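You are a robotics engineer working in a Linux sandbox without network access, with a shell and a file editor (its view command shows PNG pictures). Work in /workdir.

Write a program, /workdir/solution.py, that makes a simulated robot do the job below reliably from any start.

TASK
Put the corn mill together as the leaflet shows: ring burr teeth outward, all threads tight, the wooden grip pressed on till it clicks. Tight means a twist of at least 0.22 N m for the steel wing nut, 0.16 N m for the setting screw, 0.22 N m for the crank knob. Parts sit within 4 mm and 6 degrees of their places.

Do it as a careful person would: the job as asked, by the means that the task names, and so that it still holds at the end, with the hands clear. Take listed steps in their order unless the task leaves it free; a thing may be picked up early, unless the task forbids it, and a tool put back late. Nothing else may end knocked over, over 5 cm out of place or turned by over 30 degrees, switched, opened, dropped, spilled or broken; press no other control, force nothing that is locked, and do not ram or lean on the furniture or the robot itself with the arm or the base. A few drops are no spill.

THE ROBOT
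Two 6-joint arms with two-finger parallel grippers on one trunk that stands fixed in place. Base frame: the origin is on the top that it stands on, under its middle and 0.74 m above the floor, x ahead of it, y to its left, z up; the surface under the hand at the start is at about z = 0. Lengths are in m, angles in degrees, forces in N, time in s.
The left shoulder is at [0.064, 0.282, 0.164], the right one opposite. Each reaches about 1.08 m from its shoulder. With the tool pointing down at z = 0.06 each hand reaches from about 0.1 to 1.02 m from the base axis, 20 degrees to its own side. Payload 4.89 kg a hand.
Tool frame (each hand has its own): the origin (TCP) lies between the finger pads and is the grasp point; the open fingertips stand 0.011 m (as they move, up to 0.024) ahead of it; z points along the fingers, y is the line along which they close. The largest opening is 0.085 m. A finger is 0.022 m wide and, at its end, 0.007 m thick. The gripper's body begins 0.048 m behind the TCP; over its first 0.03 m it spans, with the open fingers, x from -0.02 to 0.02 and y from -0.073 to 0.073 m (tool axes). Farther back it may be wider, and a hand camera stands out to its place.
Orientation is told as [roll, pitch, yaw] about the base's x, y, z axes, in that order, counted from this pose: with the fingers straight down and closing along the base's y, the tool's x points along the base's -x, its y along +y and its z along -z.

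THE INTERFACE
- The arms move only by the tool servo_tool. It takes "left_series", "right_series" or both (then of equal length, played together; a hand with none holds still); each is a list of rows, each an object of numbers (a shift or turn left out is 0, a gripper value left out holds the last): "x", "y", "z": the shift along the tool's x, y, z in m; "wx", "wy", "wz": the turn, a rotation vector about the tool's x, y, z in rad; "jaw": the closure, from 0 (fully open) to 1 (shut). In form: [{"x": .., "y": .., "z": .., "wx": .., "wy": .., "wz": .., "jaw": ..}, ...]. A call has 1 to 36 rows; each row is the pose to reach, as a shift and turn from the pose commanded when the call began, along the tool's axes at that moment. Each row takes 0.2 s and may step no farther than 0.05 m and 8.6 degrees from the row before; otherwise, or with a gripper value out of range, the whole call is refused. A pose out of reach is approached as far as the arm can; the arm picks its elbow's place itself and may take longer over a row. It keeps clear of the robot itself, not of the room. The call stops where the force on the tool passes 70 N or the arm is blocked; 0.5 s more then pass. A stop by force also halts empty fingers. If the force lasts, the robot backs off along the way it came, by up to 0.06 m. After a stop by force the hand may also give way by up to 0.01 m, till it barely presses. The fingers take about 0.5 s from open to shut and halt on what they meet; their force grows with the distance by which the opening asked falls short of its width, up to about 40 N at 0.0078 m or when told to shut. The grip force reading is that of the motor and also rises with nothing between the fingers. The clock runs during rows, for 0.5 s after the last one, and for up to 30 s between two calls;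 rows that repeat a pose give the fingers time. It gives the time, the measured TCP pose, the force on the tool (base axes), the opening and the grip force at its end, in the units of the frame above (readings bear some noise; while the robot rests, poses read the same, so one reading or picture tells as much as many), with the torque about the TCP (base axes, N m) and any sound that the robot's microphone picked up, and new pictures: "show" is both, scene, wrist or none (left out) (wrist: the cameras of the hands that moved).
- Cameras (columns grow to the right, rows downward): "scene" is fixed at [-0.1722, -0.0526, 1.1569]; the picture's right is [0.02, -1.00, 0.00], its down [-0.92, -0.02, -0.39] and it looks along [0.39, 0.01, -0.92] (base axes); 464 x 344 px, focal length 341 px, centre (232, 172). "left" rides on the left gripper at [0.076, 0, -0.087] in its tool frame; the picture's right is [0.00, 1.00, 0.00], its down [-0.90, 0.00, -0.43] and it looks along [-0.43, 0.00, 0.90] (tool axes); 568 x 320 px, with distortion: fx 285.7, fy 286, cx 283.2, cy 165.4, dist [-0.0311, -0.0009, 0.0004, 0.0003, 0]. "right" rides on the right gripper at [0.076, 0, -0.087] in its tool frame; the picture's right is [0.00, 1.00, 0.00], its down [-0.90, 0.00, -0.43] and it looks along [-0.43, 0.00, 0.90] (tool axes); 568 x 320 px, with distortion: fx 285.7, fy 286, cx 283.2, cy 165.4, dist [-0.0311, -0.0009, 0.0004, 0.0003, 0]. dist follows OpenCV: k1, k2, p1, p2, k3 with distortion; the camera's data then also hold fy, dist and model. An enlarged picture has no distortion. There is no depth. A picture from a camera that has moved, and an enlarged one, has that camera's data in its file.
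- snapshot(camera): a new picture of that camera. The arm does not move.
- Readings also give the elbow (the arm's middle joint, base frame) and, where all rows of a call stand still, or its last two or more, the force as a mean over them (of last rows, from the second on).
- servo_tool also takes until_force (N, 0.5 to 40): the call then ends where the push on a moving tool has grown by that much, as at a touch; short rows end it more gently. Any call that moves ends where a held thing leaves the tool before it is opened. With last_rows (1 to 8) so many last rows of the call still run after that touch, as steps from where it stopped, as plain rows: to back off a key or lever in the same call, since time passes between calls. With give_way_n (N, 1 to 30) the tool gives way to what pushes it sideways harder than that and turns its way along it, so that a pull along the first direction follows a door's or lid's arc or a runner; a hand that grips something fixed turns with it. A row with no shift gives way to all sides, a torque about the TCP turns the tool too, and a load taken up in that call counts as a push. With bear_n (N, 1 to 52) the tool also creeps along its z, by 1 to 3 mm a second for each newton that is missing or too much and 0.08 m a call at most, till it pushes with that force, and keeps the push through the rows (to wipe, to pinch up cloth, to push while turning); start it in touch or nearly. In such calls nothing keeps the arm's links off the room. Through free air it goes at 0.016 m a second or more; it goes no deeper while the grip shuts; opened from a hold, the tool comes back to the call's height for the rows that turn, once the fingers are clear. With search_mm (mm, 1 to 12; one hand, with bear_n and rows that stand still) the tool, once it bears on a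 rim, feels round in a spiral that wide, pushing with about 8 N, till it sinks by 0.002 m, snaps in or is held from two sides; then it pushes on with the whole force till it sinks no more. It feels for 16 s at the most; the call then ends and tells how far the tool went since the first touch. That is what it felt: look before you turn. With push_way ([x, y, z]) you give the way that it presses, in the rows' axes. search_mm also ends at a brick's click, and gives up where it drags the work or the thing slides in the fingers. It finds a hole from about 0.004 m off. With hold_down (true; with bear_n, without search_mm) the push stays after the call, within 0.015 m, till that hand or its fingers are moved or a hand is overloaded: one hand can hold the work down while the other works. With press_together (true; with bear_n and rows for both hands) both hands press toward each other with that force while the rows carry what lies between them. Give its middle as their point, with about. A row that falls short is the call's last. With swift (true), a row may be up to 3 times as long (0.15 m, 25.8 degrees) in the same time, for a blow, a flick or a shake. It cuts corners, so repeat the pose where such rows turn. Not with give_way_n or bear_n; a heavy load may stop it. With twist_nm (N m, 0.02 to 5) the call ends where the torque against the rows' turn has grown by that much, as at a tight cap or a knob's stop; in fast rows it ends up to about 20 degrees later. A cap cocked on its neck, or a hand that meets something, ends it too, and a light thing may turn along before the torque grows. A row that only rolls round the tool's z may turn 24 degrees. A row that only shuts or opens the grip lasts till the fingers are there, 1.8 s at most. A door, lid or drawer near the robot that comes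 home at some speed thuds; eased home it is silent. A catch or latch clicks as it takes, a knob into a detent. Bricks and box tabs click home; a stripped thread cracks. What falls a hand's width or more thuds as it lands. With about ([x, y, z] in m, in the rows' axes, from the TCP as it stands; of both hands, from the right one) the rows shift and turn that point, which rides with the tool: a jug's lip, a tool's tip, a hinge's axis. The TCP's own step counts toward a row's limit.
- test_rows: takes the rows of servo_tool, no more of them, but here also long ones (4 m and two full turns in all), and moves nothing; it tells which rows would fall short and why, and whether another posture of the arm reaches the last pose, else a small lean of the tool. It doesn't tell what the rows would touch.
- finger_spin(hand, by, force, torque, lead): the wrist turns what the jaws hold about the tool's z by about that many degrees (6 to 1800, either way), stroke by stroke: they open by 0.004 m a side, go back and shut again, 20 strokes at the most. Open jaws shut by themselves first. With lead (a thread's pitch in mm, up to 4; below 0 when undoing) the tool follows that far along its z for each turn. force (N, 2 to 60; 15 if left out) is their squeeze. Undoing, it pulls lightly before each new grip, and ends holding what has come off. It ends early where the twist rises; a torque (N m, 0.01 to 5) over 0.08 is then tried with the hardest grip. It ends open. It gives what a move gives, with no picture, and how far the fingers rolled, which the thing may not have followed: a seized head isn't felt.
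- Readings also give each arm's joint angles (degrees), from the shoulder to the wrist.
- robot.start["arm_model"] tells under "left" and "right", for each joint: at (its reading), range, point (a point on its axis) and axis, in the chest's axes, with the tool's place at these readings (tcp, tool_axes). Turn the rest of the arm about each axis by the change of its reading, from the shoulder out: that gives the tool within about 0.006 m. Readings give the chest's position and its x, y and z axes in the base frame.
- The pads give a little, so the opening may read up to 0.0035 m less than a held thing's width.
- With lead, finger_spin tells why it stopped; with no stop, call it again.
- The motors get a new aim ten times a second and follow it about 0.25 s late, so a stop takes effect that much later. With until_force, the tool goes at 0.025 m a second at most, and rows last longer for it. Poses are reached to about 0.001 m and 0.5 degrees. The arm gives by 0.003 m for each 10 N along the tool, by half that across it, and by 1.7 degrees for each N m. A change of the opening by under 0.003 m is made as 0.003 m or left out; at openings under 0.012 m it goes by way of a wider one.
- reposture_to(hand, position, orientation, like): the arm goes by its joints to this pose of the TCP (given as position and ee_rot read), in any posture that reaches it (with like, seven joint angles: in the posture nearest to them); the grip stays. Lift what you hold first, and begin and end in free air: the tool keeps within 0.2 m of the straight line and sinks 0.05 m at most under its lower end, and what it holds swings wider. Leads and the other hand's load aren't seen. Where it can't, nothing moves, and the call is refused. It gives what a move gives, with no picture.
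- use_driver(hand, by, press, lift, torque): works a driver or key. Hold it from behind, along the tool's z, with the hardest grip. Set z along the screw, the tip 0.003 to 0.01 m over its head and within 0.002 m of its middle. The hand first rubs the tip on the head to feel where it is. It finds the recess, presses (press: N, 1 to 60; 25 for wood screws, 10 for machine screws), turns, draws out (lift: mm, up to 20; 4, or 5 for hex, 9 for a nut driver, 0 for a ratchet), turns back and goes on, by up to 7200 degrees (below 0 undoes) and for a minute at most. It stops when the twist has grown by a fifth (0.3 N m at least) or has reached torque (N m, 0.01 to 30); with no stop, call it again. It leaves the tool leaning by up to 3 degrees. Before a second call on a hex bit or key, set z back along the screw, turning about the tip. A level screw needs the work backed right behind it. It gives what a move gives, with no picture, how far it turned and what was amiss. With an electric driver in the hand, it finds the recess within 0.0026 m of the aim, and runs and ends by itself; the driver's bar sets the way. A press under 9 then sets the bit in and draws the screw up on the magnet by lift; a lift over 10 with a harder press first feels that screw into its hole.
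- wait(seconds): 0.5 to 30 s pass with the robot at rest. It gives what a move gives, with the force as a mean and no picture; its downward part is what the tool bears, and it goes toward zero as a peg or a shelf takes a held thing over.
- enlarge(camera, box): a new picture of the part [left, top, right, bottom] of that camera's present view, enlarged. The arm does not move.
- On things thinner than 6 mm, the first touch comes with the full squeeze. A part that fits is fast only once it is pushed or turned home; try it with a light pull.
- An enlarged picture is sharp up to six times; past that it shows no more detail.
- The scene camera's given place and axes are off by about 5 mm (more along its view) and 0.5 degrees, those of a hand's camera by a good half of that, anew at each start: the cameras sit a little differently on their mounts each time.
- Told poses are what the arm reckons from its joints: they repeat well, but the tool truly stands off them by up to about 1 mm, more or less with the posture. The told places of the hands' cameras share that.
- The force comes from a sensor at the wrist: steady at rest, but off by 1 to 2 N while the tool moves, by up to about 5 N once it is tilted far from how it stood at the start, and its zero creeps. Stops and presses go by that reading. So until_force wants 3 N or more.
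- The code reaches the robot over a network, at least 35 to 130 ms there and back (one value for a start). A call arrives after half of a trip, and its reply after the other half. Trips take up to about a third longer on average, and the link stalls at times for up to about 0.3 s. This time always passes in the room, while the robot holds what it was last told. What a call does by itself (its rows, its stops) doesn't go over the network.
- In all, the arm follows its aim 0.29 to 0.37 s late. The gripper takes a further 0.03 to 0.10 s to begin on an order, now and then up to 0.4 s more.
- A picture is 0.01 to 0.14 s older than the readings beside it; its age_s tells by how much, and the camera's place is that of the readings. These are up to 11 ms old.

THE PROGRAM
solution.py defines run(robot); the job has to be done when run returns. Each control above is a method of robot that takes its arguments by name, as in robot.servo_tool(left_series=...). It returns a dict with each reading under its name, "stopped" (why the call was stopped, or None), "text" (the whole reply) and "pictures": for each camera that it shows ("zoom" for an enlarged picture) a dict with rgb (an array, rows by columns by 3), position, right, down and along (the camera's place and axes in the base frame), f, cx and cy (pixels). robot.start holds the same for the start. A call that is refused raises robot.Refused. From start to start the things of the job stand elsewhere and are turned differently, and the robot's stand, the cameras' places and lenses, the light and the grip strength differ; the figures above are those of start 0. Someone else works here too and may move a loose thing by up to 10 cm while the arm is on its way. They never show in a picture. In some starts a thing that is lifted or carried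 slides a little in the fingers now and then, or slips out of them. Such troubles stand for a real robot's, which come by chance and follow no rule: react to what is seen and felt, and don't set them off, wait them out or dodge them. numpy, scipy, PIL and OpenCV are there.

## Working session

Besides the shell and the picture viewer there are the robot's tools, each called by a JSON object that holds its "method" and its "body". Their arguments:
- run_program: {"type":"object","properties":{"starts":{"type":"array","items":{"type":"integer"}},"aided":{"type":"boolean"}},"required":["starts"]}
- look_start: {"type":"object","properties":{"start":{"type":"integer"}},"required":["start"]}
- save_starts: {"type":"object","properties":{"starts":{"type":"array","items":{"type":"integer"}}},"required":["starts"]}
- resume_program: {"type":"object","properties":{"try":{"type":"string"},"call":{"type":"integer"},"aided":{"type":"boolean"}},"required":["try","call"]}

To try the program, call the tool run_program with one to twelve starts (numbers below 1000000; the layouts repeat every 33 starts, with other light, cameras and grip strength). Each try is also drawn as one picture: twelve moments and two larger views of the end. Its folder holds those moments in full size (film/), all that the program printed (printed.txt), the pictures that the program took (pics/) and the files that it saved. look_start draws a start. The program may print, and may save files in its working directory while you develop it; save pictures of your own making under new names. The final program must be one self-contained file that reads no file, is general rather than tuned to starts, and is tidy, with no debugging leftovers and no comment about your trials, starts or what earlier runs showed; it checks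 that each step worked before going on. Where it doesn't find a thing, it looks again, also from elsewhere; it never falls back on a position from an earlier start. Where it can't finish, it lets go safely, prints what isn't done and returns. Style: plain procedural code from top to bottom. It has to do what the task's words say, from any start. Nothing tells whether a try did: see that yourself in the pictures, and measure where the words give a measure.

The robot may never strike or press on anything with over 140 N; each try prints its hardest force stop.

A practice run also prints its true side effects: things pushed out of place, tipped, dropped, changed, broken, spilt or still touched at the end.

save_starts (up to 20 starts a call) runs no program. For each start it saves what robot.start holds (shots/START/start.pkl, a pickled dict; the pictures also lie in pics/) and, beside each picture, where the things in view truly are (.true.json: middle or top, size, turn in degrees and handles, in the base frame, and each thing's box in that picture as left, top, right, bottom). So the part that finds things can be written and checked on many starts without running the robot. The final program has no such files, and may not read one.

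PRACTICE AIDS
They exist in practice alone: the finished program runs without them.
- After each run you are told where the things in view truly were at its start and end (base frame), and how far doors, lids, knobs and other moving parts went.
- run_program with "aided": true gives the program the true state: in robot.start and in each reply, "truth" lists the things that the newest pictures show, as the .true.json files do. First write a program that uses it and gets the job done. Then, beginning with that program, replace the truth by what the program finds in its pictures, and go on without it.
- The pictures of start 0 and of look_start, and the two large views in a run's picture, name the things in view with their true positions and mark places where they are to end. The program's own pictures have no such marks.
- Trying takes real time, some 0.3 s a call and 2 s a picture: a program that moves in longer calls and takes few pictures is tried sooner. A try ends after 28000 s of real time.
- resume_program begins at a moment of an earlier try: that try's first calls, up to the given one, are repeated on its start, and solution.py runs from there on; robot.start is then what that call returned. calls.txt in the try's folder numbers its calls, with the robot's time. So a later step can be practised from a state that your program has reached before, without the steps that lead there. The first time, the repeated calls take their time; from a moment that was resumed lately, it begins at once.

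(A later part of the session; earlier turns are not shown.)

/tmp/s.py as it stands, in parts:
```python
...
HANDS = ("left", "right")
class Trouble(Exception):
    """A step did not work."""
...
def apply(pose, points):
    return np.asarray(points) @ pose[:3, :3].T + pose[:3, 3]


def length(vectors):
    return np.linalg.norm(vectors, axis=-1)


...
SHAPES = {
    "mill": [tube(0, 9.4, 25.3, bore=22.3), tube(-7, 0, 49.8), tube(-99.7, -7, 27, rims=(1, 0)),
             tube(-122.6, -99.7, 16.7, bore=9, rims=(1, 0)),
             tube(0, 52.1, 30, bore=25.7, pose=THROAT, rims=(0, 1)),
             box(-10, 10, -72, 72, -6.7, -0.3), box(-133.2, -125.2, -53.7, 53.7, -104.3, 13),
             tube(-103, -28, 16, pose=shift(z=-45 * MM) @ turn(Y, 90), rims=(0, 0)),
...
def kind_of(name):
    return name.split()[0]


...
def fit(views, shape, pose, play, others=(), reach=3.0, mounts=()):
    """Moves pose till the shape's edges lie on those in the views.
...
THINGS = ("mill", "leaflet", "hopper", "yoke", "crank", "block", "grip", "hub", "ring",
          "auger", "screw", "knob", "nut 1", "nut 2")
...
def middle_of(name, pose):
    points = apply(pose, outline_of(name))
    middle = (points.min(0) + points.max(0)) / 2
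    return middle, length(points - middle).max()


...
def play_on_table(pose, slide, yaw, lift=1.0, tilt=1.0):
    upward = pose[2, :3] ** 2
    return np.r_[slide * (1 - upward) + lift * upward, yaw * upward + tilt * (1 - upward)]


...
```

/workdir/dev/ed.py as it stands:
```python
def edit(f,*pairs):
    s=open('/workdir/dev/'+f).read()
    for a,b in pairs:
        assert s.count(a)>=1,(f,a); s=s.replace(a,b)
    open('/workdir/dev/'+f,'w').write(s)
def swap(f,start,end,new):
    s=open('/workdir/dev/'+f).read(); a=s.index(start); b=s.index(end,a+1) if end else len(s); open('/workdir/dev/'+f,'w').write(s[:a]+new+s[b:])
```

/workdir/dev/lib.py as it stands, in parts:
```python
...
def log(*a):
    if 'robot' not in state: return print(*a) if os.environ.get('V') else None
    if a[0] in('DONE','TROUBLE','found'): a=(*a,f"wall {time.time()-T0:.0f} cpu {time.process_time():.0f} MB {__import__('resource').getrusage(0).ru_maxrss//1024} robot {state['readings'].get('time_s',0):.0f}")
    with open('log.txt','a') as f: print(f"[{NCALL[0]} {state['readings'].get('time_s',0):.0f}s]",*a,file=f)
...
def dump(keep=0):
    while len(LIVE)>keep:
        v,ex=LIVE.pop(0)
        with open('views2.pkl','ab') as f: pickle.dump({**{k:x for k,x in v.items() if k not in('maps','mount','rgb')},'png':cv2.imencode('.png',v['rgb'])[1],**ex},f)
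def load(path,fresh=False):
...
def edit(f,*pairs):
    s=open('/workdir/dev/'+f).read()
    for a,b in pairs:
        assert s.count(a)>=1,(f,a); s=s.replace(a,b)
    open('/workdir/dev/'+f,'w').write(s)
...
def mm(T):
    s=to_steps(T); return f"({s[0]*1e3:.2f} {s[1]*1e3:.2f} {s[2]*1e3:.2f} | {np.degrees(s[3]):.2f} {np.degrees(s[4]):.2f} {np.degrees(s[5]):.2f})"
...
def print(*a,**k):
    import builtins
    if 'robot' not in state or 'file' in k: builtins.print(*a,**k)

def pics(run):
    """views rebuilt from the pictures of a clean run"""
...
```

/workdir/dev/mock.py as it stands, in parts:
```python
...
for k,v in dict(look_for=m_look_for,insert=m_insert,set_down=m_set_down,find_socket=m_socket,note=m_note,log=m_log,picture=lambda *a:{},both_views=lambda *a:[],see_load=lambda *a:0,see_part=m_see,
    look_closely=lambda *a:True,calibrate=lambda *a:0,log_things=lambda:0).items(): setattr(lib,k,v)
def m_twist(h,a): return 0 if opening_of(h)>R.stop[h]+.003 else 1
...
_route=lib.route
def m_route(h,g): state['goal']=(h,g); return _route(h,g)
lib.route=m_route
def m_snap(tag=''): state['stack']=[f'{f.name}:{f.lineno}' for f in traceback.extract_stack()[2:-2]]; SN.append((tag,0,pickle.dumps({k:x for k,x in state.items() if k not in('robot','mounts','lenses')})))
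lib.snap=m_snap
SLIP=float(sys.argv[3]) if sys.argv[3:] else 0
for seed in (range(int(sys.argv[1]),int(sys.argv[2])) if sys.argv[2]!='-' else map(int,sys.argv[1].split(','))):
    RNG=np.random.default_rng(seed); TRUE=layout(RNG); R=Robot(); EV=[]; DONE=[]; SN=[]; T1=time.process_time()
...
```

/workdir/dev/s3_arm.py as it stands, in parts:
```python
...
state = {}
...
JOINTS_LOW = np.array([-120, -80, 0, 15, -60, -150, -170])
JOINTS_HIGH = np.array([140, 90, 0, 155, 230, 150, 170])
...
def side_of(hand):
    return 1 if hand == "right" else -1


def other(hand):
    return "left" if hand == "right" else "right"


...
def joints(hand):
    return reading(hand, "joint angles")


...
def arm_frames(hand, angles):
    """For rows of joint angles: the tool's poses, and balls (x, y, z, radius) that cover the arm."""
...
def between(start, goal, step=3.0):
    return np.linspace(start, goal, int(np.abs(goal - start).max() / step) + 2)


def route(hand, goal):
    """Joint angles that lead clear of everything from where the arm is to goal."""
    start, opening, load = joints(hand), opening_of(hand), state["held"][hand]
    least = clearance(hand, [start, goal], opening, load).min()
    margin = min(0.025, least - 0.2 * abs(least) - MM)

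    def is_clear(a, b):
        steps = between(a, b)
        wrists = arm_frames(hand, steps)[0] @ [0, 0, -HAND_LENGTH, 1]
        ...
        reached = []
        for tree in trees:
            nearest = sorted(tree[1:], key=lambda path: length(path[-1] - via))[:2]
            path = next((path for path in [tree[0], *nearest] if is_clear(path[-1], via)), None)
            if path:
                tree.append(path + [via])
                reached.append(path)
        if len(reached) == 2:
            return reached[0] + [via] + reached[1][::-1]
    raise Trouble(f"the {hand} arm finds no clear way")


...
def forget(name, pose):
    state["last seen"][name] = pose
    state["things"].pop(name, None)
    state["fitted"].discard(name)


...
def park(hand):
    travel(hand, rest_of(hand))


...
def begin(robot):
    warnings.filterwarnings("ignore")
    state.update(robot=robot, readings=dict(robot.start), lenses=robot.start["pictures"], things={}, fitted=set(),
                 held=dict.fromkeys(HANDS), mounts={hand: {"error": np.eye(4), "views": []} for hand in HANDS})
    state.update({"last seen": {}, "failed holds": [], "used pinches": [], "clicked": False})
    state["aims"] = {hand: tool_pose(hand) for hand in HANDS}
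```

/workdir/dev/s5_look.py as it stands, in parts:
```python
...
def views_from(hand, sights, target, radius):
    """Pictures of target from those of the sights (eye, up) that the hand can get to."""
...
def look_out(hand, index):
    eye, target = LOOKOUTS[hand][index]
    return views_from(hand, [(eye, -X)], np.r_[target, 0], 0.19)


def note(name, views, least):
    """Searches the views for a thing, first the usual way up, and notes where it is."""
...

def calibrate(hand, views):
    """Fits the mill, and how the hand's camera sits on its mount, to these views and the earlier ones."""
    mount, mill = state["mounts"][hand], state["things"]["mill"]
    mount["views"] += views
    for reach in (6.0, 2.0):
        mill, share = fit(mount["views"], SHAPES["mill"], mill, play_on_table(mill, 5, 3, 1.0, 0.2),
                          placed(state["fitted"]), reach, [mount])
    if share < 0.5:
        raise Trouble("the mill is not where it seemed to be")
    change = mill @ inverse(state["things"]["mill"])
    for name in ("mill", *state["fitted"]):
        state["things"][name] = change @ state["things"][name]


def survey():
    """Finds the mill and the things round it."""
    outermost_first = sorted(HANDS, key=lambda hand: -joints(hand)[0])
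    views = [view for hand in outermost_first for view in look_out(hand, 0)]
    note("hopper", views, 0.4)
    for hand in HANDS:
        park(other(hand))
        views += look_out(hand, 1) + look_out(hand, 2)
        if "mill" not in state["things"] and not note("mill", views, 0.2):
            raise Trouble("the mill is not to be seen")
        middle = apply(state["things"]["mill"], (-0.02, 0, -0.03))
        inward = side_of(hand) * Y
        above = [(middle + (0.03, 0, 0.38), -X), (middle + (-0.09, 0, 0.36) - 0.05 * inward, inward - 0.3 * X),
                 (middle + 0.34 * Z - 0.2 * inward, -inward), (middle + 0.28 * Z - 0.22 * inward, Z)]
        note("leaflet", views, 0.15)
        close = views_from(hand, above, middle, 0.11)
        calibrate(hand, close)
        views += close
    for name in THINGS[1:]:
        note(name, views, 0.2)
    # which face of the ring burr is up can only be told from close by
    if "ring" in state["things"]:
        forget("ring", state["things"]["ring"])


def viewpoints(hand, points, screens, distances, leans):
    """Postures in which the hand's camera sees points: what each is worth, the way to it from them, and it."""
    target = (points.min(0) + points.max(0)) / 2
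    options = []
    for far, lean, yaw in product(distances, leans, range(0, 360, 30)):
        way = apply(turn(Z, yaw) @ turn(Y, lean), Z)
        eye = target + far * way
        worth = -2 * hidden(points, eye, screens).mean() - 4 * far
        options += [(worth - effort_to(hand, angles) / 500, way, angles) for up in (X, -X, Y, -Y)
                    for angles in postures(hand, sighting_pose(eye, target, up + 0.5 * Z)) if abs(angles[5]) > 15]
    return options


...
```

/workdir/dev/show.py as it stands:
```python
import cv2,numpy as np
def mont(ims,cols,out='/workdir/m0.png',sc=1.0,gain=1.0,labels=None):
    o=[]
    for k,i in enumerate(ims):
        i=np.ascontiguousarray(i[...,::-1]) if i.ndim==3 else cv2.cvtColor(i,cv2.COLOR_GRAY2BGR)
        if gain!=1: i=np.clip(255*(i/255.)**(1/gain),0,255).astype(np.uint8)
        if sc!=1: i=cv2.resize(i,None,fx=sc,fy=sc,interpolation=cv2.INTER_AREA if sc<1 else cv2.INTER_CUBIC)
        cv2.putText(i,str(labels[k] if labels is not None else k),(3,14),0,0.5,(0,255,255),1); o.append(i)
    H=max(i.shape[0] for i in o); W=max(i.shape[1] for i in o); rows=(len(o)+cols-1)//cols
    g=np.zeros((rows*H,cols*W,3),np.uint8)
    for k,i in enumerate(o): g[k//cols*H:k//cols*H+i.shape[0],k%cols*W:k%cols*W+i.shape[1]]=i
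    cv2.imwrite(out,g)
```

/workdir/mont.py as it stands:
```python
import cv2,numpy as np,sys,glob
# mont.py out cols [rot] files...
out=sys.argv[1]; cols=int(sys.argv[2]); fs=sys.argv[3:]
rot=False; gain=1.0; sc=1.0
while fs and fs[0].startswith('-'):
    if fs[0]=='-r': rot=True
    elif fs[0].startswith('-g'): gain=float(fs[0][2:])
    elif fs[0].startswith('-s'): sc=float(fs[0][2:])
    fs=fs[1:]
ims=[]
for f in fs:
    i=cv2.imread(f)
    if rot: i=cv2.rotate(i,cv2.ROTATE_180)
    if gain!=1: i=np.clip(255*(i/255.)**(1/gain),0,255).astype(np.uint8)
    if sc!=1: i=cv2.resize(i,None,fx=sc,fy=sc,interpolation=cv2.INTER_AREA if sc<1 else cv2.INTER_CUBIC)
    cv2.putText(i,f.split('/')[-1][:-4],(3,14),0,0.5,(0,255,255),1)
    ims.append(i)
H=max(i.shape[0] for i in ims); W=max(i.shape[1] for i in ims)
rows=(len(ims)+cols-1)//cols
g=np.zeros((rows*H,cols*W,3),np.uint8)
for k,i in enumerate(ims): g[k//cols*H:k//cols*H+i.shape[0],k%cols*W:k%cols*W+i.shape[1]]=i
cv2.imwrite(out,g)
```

```bash
cd /workdir/dev; python - <<'E'
from ed import edit
edit('mock.py',("def m_route(h,g): state['goal']=(h,g); return _route(h,g)\n",
'''def m_route(h,g):
    state['goal']=(h,g)
    if state['held'][h] and os.environ.get('ROUTES'):
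        with open(os.environ['ROUTES'],'ab') as f: pickle.dump({k:x for k,x in state.items() if k not in('robot','mounts','lenses')},f)
    return _route(h,g)
'''))
E
rm -f /tmp/r1.pkl /tmp/r2.pkl
(ROUTES=/tmp/r1.pkl OMP_NUM_THREADS=1 python mock.py 0 6 >/dev/null & ROUTES=/tmp/r2.pkl OMP_NUM_THREADS=1 python mock.py 6 12 >/dev/null; wait); cat /tmp/r1.pkl /tmp/r2.pkl > ../data/routes.pkl
cat > t_route.py <<'E'
from lib import *
import time,collections
warnings.filterwarnings('ignore')
R=collections.defaultdict(list)
with open('/workdir/data/routes.pkl','rb') as f:
    while f.peek(1):
        state.update(pickle.load(f)); h,g=state['goal']; t=time.process_time()
        try: c=route(h,g)
        except Trouble: print('no way'); continue
        t=time.process_time()-t
        A=np.vstack([between(a,b) for a,b in zip(c,c[1:])]); n,ih=state['held'][h]
        P=(arm_frames(h,A)[0]@np.r_[middle_of(n,ih)[0],1])[:,:3]; ds=length(np.diff(P,axis=0))
        if ds.sum()>.03: R[kind_of(n)].append((len(c)-2,length(P[-1]-P[0]),ds.sum(),P[:,2].max(),(P[1:,2]*ds).sum()/ds.sum(),joints(h)[5]<-30,t))
for k,v in [*R.items(),('all',sum(R.values(),[]))]:
    v=np.array(v); print(f'{k:7} n{len(v)} vias {v[:,0].mean():.1f} straight {v[:,1].mean():.2f} path {v[:,2].mean():.2f} max {v[:,2].max():.2f} top {v[:,3].mean():.2f} max {v[:,3].max():.2f} meanh {v[:,4].mean():.2f} flipped {v[:,5].mean():.2f} cpu {v[:,6].mean():.1f} {v[:,6].max():.1f}')
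E
OMP_NUM_THREADS=1 python t_route.py
```

```text
yoke    n14 vias 1.7 straight 0.29 path 0.68 max 1.61 top 0.24 max 0.51 meanh 0.16 flipped 0.14 cpu 0.4 2.7
ring    n12 vias 2.0 straight 0.20 path 0.58 max 1.36 top 0.21 max 0.44 meanh 0.14 flipped 0.00 cpu 0.2 0.5
auger   n16 vias 0.3 straight 0.13 path 0.15 max 0.52 top 0.13 max 0.34 meanh 0.10 flipped 0.00 cpu 0.0 0.1
hub     n13 vias 1.3 straight 0.18 path 0.34 max 0.55 top 0.16 max 0.26 meanh 0.11 flipped 0.00 cpu 0.1 0.3
nut     n26 vias 1.4 straight 0.26 path 0.76 max 2.55 top 0.30 max 1.14 meanh 0.19 flipped 0.04 cpu 0.2 0.8
screw   n14 vias 0.5 straight 0.21 path 0.28 max 0.89 top 0.14 max 0.25 meanh 0.10 flipped 0.00 cpu 0.1 0.3
grip    n18 vias 1.0 straight 0.16 path 0.59 max 2.98 top 0.18 max 0.79 meanh 0.11 flipped 0.11 cpu 0.2 1.7
hopper  n23 vias 0.6 straight 0.29 path 0.36 max 0.91 top 0.22 max 0.40 meanh 0.17 flipped 0.00 cpu 0.2 0.8
crank   n13 vias 1.7 straight 0.16 path 0.48 max 0.99 top 0.19 max 0.30 meanh 0.14 flipped 0.31 cpu 0.3 0.7
knob    n15 vias 1.1 straight 0.20 path 0.34 max 0.60 top 0.13 max 0.20 meanh 0.09 flipped 0.00 cpu 0.1 0.5
all     n164 vias 1.1 straight 0.22 path 0.47 max 2.98 top 0.20 max 1.14 meanh 0.14 flipped 0.05 cpu 0.2 2.7
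```

```bash
cd /workdir/dev; python - <<'E'
from lib import *
V=pics('041_start30')
for v in V[20:48]: print(v['id'],v['file'],v['tool'][:3,3].round(3),v['tool'][:3,2].round(2))
E
cd ..; grep -n stop runs/041_start30/calls.txt | head; sed -n 84,125p runs/041_start30/calls.txt | tr '\n' ';'
```

```text
78 101_zoom [0.425 0.036 0.253] [-0.5  -0.13 -0.85]
79 102_zoom [ 0.347 -0.086  0.17 ] [ 0.05  1.   -0.  ]
84 108_zoom [0.425 0.036 0.253] [-0.5  -0.13 -0.85]
85 109_zoom [ 0.351 -0.012  0.17 ] [ 0.05  1.   -0.  ]
93 119_zoom [0.425 0.036 0.253] [-0.5  -0.13 -0.85]
94 120_zoom [ 0.347 -0.074  0.134] [0.05 1.   0.  ]
102 129_zoom [ 0.457 -0.234  0.088] [-0.    0.01 -1.  ]
114 143_zoom [ 0.469 -0.027  0.283] [-0.62 -0.28 -0.73]
115 144_zoom [ 0.344 -0.12   0.142] [ 0.15 -0.01 -0.99]
120 149_zoom [ 0.469 -0.027  0.283] [-0.62 -0.28 -0.73]
121 150_zoom [ 0.345 -0.098  0.14 ] [ 0.15 -0.   -0.99]
135 167_zoom [ 0.409 -0.052  0.263] [-0.39  0.23 -0.89]
136 168_zoom [ 0.392 -0.156  0.165] [-0.27  0.94 -0.22]
139 171_zoom [ 0.409 -0.052  0.263] [-0.39  0.23 -0.89]
140 172_zoom [ 0.346 -0.105  0.136] [0.05 1.   0.  ]
151 185_zoom [ 0.409 -0.052  0.263] [-0.39  0.23 -0.89]
152 186_zoom [ 0.348 -0.083  0.135] [0.06 1.   0.  ]
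159 194_zoom [ 0.181 -0.261  0.092] [-0.19 -0.32 -0.93]
172 208_zoom [0.422 0.069 0.227] [-0.49 -0.54 -0.68]
173 209_zoom [ 0.348 -0.105  0.137] [-0.16  0.94 -0.31]
174 210_zoom [0.423 0.069 0.227] [-0.49 -0.54 -0.68]
180 216_zoom [0.423 0.069 0.227] [-0.49 -0.54 -0.68]
181 217_zoom [ 0.353 -0.041  0.138] [-0.18  0.94 -0.3 ]
185 222_zoom [0.423 0.069 0.227] [-0.49 -0.54 -0.68]
186 223_zoom [ 0.361 -0.052  0.149] [-0.18  0.94 -0.29]
190 227_zoom [ 0.321 -0.141  0.085] [ 0. -0. -1.]
206 245_zoom [0.442 0.042 0.187] [-0.65 -0.64 -0.4 ]
207 246_zoom [ 0.347 -0.105  0.133] [0.06 1.   0.  ]
84 193.3 s enlarge;85 193.6 s enlarge;86 195.9 s servo_tool;87 197.5 s servo_tool;88 200.2 s servo_tool;89 201.4 s reposture_to;90 203.2 s servo_tool;91 208.9 s servo_tool;92 213.3 s servo_tool;93 213.4 s enlarge;94 213.6 s enlarge;95 218.8 s servo_tool;96 220.4 s servo_tool;97 221.4 s reposture_to;98 225.2 s servo_tool;99 228.2 s servo_tool;100 229.2 s reposture_to;101 233.0 s servo_tool;102 233.1 s enlarge;103 234.8 s servo_tool;104 236.8 s servo_tool;105 237.9 s servo_tool;106 239.2 s servo_tool;107 240.3 s servo_tool;108 243.1 s servo_tool;109 244.9 s servo_tool;110 246.2 s servo_tool;111 249.4 s servo_tool;112 252.1 s servo_tool;113 257.1 s servo_tool;114 257.2 s enlarge;115 257.4 s enlarge;116 260.2 s servo_tool;117 261.3 s servo_tool;118 262.5 s servo_tool;119 263.7 s servo_tool;120 263.8 s enlarge;121 264.0 s enlarge;122 273.0 s servo_tool;123 277.7 s servo_tool;124 278.8 s servo_tool;125 280.4 s servo_tool;
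```

```bash
cd /workdir; sed -n 125,153p runs/041_start30/calls.txt | tr '\n' ';'; P=runs/041_start30/pics; python mont.py m0.png 3 -s0.8 $P/149_zoom.png $P/150_zoom.png $P/167_zoom.png $P/168_zoom.png $P/171_zoom.png $P/172_zoom.png
```

```text
125 280.4 s servo_tool;126 284.8 s servo_tool;127 286.4 s servo_tool;128 288.5 s servo_tool;129 293.3 s servo_tool;130 294.9 s servo_tool;131 297.6 s servo_tool;132 299.5 s servo_tool;133 302.1 s servo_tool;134 304.8 s servo_tool;135 305.0 s enlarge;136 305.2 s enlarge;137 310.2 s servo_tool;138 313.4 s servo_tool;139 313.5 s enlarge;140 313.7 s enlarge;141 316.1 s servo_tool;142 317.9 s servo_tool;143 320.3 s servo_tool;144 321.8 s servo_tool;145 323.2 s servo_tool;146 325.8 s servo_tool;147 327.2 s reposture_to;148 333.9 s servo_tool;149 336.3 s servo_tool;150 340.7 s servo_tool;151 340.8 s enlarge;152 341.1 s enlarge;153 347.7 s servo_tool;
```

View /workdir/m0.png

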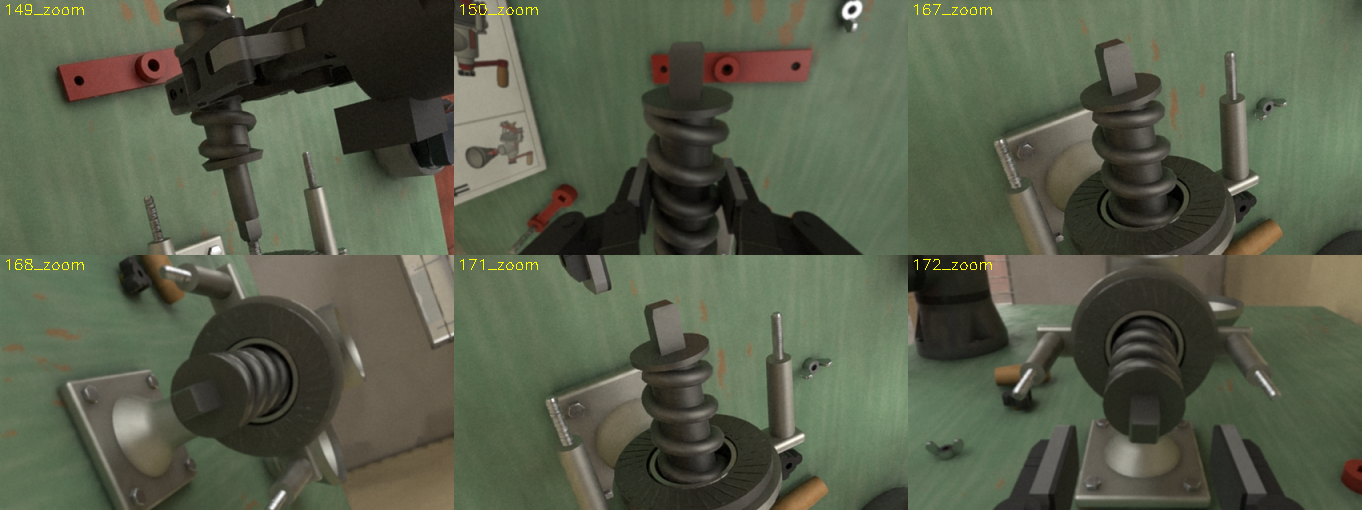

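```bash
cd /workdir/dev; python - <<'E'
from ed import edit, swap
swap('s5_look.py','def calibrate(','def viewpoints(','''def calibrate(hand, views):
    """Adds close views of the mill and fits it, and how the camera sits on its mount; tells whether it matched."""
    mount, mill, inward = state["mounts"][hand], state["things"]["mill"], side_of(hand) * Y
    middle = apply(mill, (-0.02, 0, -0.03))
    above = [(middle + (0.03, 0, 0.38), -X), (middle + (-0.09, 0, 0.36) - 0.05 * inward, inward - 0.3 * X),
             (middle + 0.34 * Z - 0.2 * inward, -inward), (middle + 0.28 * Z - 0.22 * inward, Z)]
    close = views_from(hand, above, middle, 0.11)
    views += close
    for reach in (6.0, 2.0):
        mill, share = fit(close, SHAPES["mill"], mill, play_on_table(mill, 5, 3, 1.0, 0.2), (), reach, [mount])
    log('calibrated', hand, len(close), round(share, 2), mill[:3, 3], mm(mount["error"]))
    state["things"]["mill"] = mill
    if share < 0.5:
        mount["error"] = np.eye(4)
        forget("mill", mill)
    return share >= 0.5


def survey():
    """Finds the mill and the things round it."""
    outermost_first = sorted(HANDS, key=lambda hand: -joints(hand)[0])
    views = [view for hand in outermost_first for view in look_out(hand, 0)]
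    note("hopper", views, 0.4)
    for hand in HANDS:
        park(other(hand))
        views += look_out(hand, 1) + look_out(hand, 2)
    note("leaflet", views, 0.15)
    for hand in HANDS[::-1]:
        park(other(hand))
        further = [3, 4, 5]
        while not (("mill" in state["things"] or note("mill", views, 0.2)) and calibrate(hand, views)):
            if not further:
                raise Trouble("the mill is not to be seen")
            views += look_out(hand, further.pop(0))
    for name in THINGS[1:]:
        note(name, views, 0.2)
    # which face of the ring burr is up can only be told from close by
    if "ring" in state["things"]:
        forget("ring", state["things"]["ring"])


''')
edit('s3_arm.py',('{"error": np.eye(4), "views": []}','{"error": np.eye(4)}'),
('''def route(hand, goal):''','''def shortened(hand, corners, is_clear):
    """A route with its corners moved or left out, so that the tool goes a short way and carries its load low."""
    def cost(corners):
        angles = np.vstack([between(a, b, 10) for a, b in zip(corners, corners[1:])])
        places = arm_frames(hand, angles)[0][:, :3, 3]
        heights = places[1:, 2] if state["held"][hand] else 0.1
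        return (np.sum(heights * length(np.diff(places, axis=0)) + 1e-4 * length(np.diff(angles, axis=0)))
                + 0.004 * len(corners))

    dice, least = np.random.default_rng(0), cost(corners)
    for _ in range(600 if state["held"][hand] else 60):
        first = dice.integers(len(corners) - 1)
        last = min(first + dice.integers(1, 4), len(corners) - 1)
        via = dice.dirichlet(np.full(last - first + 1, 0.5)) @ corners[first:last + 1]
        via = (via + dice.uniform() * dice.normal(0, [10, 10, 0, 10, 15, 15, 15])).clip(JOINTS_LOW, JOINTS_HIGH)
        piece = [corners[first], *[via] * (dice.uniform() < 0.9), corners[last]]
        changed = corners[:first] + piece + corners[last + 1:]
        if cost(changed) < 0.98 * least and all(map(is_clear, piece, piece[1:])):
            corners, least = changed, cost(changed)
    return corners


def route(hand, goal):'''),
('''            return reached[0] + [via] + reached[1][::-1]
''','''            return shortened(hand, reached[0] + [via] + reached[1][::-1], is_clear)
'''))
edit('mock.py',('calibrate=lambda *a:0','calibrate=lambda *a:1'))
E
OMP_NUM_THREADS=1 python t_route.py
```

```text
yoke    n14 vias 1.4 straight 0.29 path 0.41 max 0.78 top 0.17 max 0.26 meanh 0.11 flipped 0.14 cpu 2.3 5.6
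ring    n12 vias 1.3 straight 0.20 path 0.33 max 0.65 top 0.15 max 0.21 meanh 0.10 flipped 0.00 cpu 1.5 4.2
auger   n16 vias 0.3 straight 0.13 path 0.13 max 0.20 top 0.12 max 0.13 meanh 0.09 flipped 0.00 cpu 0.2 0.8
hub     n13 vias 1.2 straight 0.18 path 0.23 max 0.37 top 0.13 max 0.15 meanh 0.09 flipped 0.00 cpu 0.9 1.7
nut     n26 vias 1.3 straight 0.26 path 0.41 max 0.88 top 0.17 max 0.36 meanh 0.11 flipped 0.04 cpu 1.4 3.4
screw   n14 vias 0.4 straight 0.21 path 0.22 max 0.38 top 0.13 max 0.14 meanh 0.09 flipped 0.00 cpu 0.5 2.4
grip    n18 vias 0.8 straight 0.16 path 0.33 max 0.97 top 0.11 max 0.30 meanh 0.08 flipped 0.11 cpu 1.2 6.1
hopper  n23 vias 0.6 straight 0.29 path 0.32 max 0.55 top 0.20 max 0.27 meanh 0.15 flipped 0.00 cpu 2.1 4.6
crank   n13 vias 1.5 straight 0.16 path 0.29 max 0.69 top 0.13 max 0.20 meanh 0.10 flipped 0.31 cpu 2.0 3.9
knob    n15 vias 1.0 straight 0.20 path 0.25 max 0.39 top 0.12 max 0.14 meanh 0.08 flipped 0.00 cpu 1.1 3.1
all     n164 vias 1.0 straight 0.22 path 0.30 max 0.97 top 0.15 max 0.36 meanh 0.10 flipped 0.05 cpu 1.3 6.1
```

```bash
cd /workdir; ls; ls dev; wc -l dev/s*_*.py; cat data/sol_dev.py
```

```text
build.py
data
dev
lg
m0.png
m1.png
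mont.py
pics
runs
shots
solution.py
start0
summ.py
__pycache__
base0.py
drops.py
e1.py
ed.py
ex.py
g_mill.py
g_parts.py
g_rect.py
kin.py
lib.py
mock.py
rect.py
s0_head.py
s1_shapes.py
s2_fit.py
s3_arm.py
s4_find.py
s5_look.py
s6_hand.py
s7_steps.py
show.py
t.py
t1.py
t_col.py
t_crop.py
t_droop.py
t_drop.py
t_find.py
t_hold.py
t_mast.py
t_push.py
t_reach.py
t_room.py
t_route.py
t_show.py
t_turn.py
t_ways.py
v.py
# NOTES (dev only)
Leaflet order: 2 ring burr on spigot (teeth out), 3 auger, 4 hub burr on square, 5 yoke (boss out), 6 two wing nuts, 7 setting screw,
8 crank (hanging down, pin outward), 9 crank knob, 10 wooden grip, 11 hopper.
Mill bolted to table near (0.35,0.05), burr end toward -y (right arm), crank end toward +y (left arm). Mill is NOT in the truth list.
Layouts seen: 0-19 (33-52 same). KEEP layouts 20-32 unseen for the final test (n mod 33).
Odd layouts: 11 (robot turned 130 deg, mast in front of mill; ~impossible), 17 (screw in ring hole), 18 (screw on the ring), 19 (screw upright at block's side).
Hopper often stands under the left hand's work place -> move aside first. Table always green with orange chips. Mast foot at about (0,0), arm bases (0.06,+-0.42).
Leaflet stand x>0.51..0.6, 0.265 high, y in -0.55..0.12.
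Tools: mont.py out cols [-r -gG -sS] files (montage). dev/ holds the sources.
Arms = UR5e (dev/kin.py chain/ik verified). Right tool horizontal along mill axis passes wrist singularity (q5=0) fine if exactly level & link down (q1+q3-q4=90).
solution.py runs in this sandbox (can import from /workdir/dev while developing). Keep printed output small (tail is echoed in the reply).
A row that falls short (self-collision/reach) gives NO 'stopped'; commanded pose = where it got. Resync aim from readings. Poses reached with ~0.4mm/0.15deg noise per move. Elbow >157 deg is limited.
    86 dev/s0_head.py
   108 dev/s1_shapes.py
   194 dev/s2_fit.py
   474 dev/s3_arm.py
   237 dev/s4_find.py
   165 dev/s5_look.py
   372 dev/s6_hand.py
   620 dev/s7_steps.py
  2256 total
import sys; sys.path.insert(0,'/workdir/dev')
from lib import run
```

```bash
cd /workdir/dev; cat s0_head.py; cat s5_look.py
```

```text
"""Puts the corn mill together: the right arm works at the burr end, the left at the crank end.

Poses are 4 x 4 matrices in the base frame (metres); shapes are given in millimetres.
Things are found by fitting the edges of their shapes to the hand cameras' pictures.
"""
import warnings
from contextlib import suppress
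from functools import lru_cache
from itertools import product, takewhile

import cv2
import numpy as np
from scipy.spatial.transform import Rotation

MM = 0.001
X, Y, Z = np.eye(3)
HANDS = ("left", "right")


class Trouble(Exception):
    """A step did not work."""


# ---------------------------------------------------------------- poses

def shift(x=0.0, y=0.0, z=0.0):
    pose = np.eye(4)
    pose[:3, 3] = x, y, z
    return pose


def turn(axis, degrees):
    pose = np.eye(4)
    pose[:3, :3] = Rotation.from_rotvec(np.radians(degrees) * np.asarray(axis)).as_matrix()
    return pose


def frame(origin, z_axis, x_hint):
    z_axis = unit(z_axis)
    y_axis = unit(np.cross(z_axis, x_hint))
    pose = shift(*origin)
    pose[:3, :3] = np.column_stack([np.cross(y_axis, z_axis), y_axis, z_axis])
    return pose


def from_steps(six):
    pose = shift(*six[:3])
    pose[:3, :3] = Rotation.from_rotvec(six[3:]).as_matrix()
    return pose


def to_steps(pose):
    return np.r_[pose[:3, 3], Rotation.from_matrix(pose[:3, :3]).as_rotvec()]


def inverse(pose):
    return np.linalg.inv(pose)


def apply(pose, points):
    return np.asarray(points) @ pose[:3, :3].T + pose[:3, 3]


def length(vectors):
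    return np.linalg.norm(vectors, axis=-1)


def unit(vectors):
    vectors = np.asarray(vectors, float)
    return vectors / np.maximum(length(vectors), 1e-12)[..., None]


def gap(a, b):
    """Distance (m) and angle (degrees) between two poses."""
    steps = to_steps(inverse(a) @ b)
    return length(steps[:3]), np.degrees(length(steps[3:]))


def wrap(degrees, period=360):
    return (degrees + period / 2) % period - period / 2


def heading(vector):
    return np.degrees(np.arctan2(vector[1], vector[0]))


# ---------------------------------------------------------------- looking round

# where a camera stands, and the place on the table that it looks at; the first three make the survey
LOOKOUTS = {
    "right": [((0.20, -0.17, 0.55), (0.15, -0.27)), ((0.43, -0.30, 0.55), (0.48, -0.33)),
              ((0.30, -0.06, 0.55), (0.27, -0.02)), ((0.30, -0.32, 0.40), (0.36, -0.02)),
              ((0.42, -0.12, 0.50), (0.56, -0.14)), ((0.40, -0.52, 0.55), (0.45, -0.56))],
    "left": [((0.20, 0.17, 0.55), (0.15, 0.28)), ((0.40, 0.34, 0.55), (0.44, 0.35)),
             ((0.42, 0.04, 0.55), (0.49, -0.02)), ((0.38, 0.34, 0.40), (0.34, 0.02)),
             ((0.55, 0.32, 0.55), (0.68, 0.28)), ((0.24, 0.08, 0.50), (0.05, 0.05))]}


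def views_from(hand, sights, target, radius):
    """Pictures of target from those of the sights (eye, up) that the hand can get to."""
    views = []
    for eye, up in sights:
        with suppress(Trouble):
            if has_room(hand, sighting_pose(eye, target, up), 0.015):
                go_to(hand, sighting_pose(eye, target, up), margin=0.015)
                views.append(picture(hand, target, radius))
    return views


def look_out(hand, index):
    eye, target = LOOKOUTS[hand][index]
    return views_from(hand, [(eye, -X)], np.r_[target, 0], 0.19)


def note(name, views, least):
    """Searches the views for a thing, first the usual way up, and notes where it is."""
    ways_up = WAYS_UP[kind_of(name)]
    sureness, pose = search(name, views, ways_up[:1])[0]
    if sureness < 0.3 and ways_up[1:]:
        sureness, pose = search(name, views, ways_up)[0]
    log('note', name, round(sureness, 2), pose[:3, 3], round(pose[2, 2], 2))
    if sureness > least:
        state["things"][name] = pose
    return sureness > least


def calibrate(hand, views):
    """Adds close views of the mill and fits it, and how the camera sits on its mount; tells whether it matched."""
    mount, mill, inward = state["mounts"][hand], state["things"]["mill"], side_of(hand) * Y
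    middle = apply(mill, (-0.02, 0, -0.03))
    above = [(middle + (0.03, 0, 0.38), -X), (middle + (-0.09, 0, 0.36) - 0.05 * inward, inward - 0.3 * X),
             (middle + 0.34 * Z - 0.2 * inward, -inward), (middle + 0.28 * Z - 0.22 * inward, Z)]
    close = views_from(hand, above, middle, 0.11)
    views += close
    for reach in (6.0, 2.0):
        mill, share = fit(close, SHAPES["mill"], mill, play_on_table(mill, 5, 3, 1.0, 0.2), (), reach, [mount])
    log('calibrated', hand, len(close), round(share, 2), mill[:3, 3], mm(mount["error"]))
    state["things"]["mill"] = mill
    if share < 0.5:
        mount["error"] = np.eye(4)
        forget("mill", mill)
    return share >= 0.5


def survey():
    """Finds the mill and the things round it."""
    outermost_first = sorted(HANDS, key=lambda hand: -joints(hand)[0])
    views = [view for hand in outermost_first for view in look_out(hand, 0)]
    note("hopper", views, 0.4)
    for hand in HANDS:
        park(other(hand))
        views += look_out(hand, 1) + look_out(hand, 2)
    note("leaflet", views, 0.15)
    for hand in HANDS[::-1]:
        park(other(hand))
        further = [3, 4, 5]
        while not (("mill" in state["things"] or note("mill", views, 0.2)) and calibrate(hand, views)):
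            if not further:
                raise Trouble("the mill is not to be seen")
            views += look_out(hand, further.pop(0))
    for name in THINGS[1:]:
        note(name, views, 0.2)
    # which face of the ring burr is up can only be told from close by
    if "ring" in state["things"]:
        forget("ring", state["things"]["ring"])


def viewpoints(hand, points, screens, distances, leans):
    """Postures in which the hand's camera sees points: what each is worth, the way to it from them, and it."""
    target = (points.min(0) + points.max(0)) / 2
    options = []
    for far, lean, yaw in product(distances, leans, range(0, 360, 30)):
        way = apply(turn(Z, yaw) @ turn(Y, lean), Z)
        eye = target + far * way
        worth = -2 * hidden(points, eye, screens).mean() - 4 * far
        options += [(worth - effort_to(hand, angles) / 500, way, angles) for up in (X, -X, Y, -Y)
                    for angles in postures(hand, sighting_pose(eye, target, up + 0.5 * Z)) if abs(angles[5]) > 15]
    return options


def examine(name, pose):
    """Looks at what seems to be a thing from three sides: how sure it is to be that, and its pose."""
    middle, radius = middle_of(name, pose)
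    points, views, ways = spread_out(apply(pose, outline_of(name)), 40), [], []
    for hand in hands_near(middle):
        clear_for(hand)
        options = viewpoints(hand, points, others_than(name, pose), (0.24, 0.3, 0.38), (12, 30, 42))
        while options and len(views) < 3:
            options.sort(key=lambda option: option[0] + min([0.7, *[length(option[1] - way) for way in ways]])
                         - 3 * abs(option[1][2] - 0.87))
            _, way, angles = options.pop()
            if clearance(hand, angles, WIDE_OPEN)[0] > 0.02:
                travel(hand, angles)
                views.append(picture(hand, middle, radius + 0.025))
                ways.append(way)
        if len(views) == 3:
            break
    return make_out(name, views, middle) if views else (0.0, pose)


def hands_near(place):
    return HANDS if place[1] > 0 else HANDS[::-1]


def clear_for(hand):
    """Gets the other arm out of the way, and the hand's fingers out of its camera's sight."""
    park(other(hand))
    if opening_of(hand) < 0.08:
        set_jaws(hand, WIDE_OPEN)


def take_stock(view, views):
    """Finds the loose things again that a new view shows to have moved."""
    for name in THINGS[2:]:
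        pose = state["things"].get(name)
        if pose is not None and name not in state["fitted"]:
            points = apply(pose, outline_of(name))
            pixels = project(view, points)
            if (in_picture(view, pixels).all() and sample(uncovered(view, others_than(name)), pixels[None]).min() > 0
                    and overlap(name, [view], pose) < 0.25):
                log('gone', name)
                forget(name, pose)
                note(name, views, 0.3)


def look_for(name):
    """Looks over the table till it finds a thing, first where it was last, and sees how it lies."""
    last = state["last seen"].get(name, shift(0.3))[:3, 3] * [1, 1, 0]
    views, examined = [], []
    for tour, hand in product(([None, 1, 2, 0], [3, 4, 5]), hands_near(last)):
        for index in tour:
            clear_for(hand)
            over = np.clip(last - 0.04 * X, (0.2, -0.35, 0.48), (0.45, 0.35, 0.48))
            for view in views_from(hand, [(over, -X)], last, 0.17) if index is None else look_out(hand, index):
                views.append(view)
                take_stock(view, views)
                for sureness, pose in search(name, views, WAYS_UP[kind_of(name)]):
                    middle = middle_of(name, pose)[0]
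                    if sureness > max(0.3 - 0.02 * len(views), 0.1) and all(
                            length(middle - place) > 0.03 for place, _, _ in examined):
                        log('candidate', name, round(sureness, 2), middle)
                        examined.append((middle, *examine(name, pose)))
                        log_truth(name)
                        break
                _, sureness, pose = max(examined, key=lambda each: each[1], default=(None, 0, None))
                if sureness > (0.38 - 0.015 * len(views)) * (0.66 if kind_of(name) == "nut" else 1):
                    state["things"][name] = pose
                    return
    raise Trouble(f"the {name} is nowhere to be seen")
```

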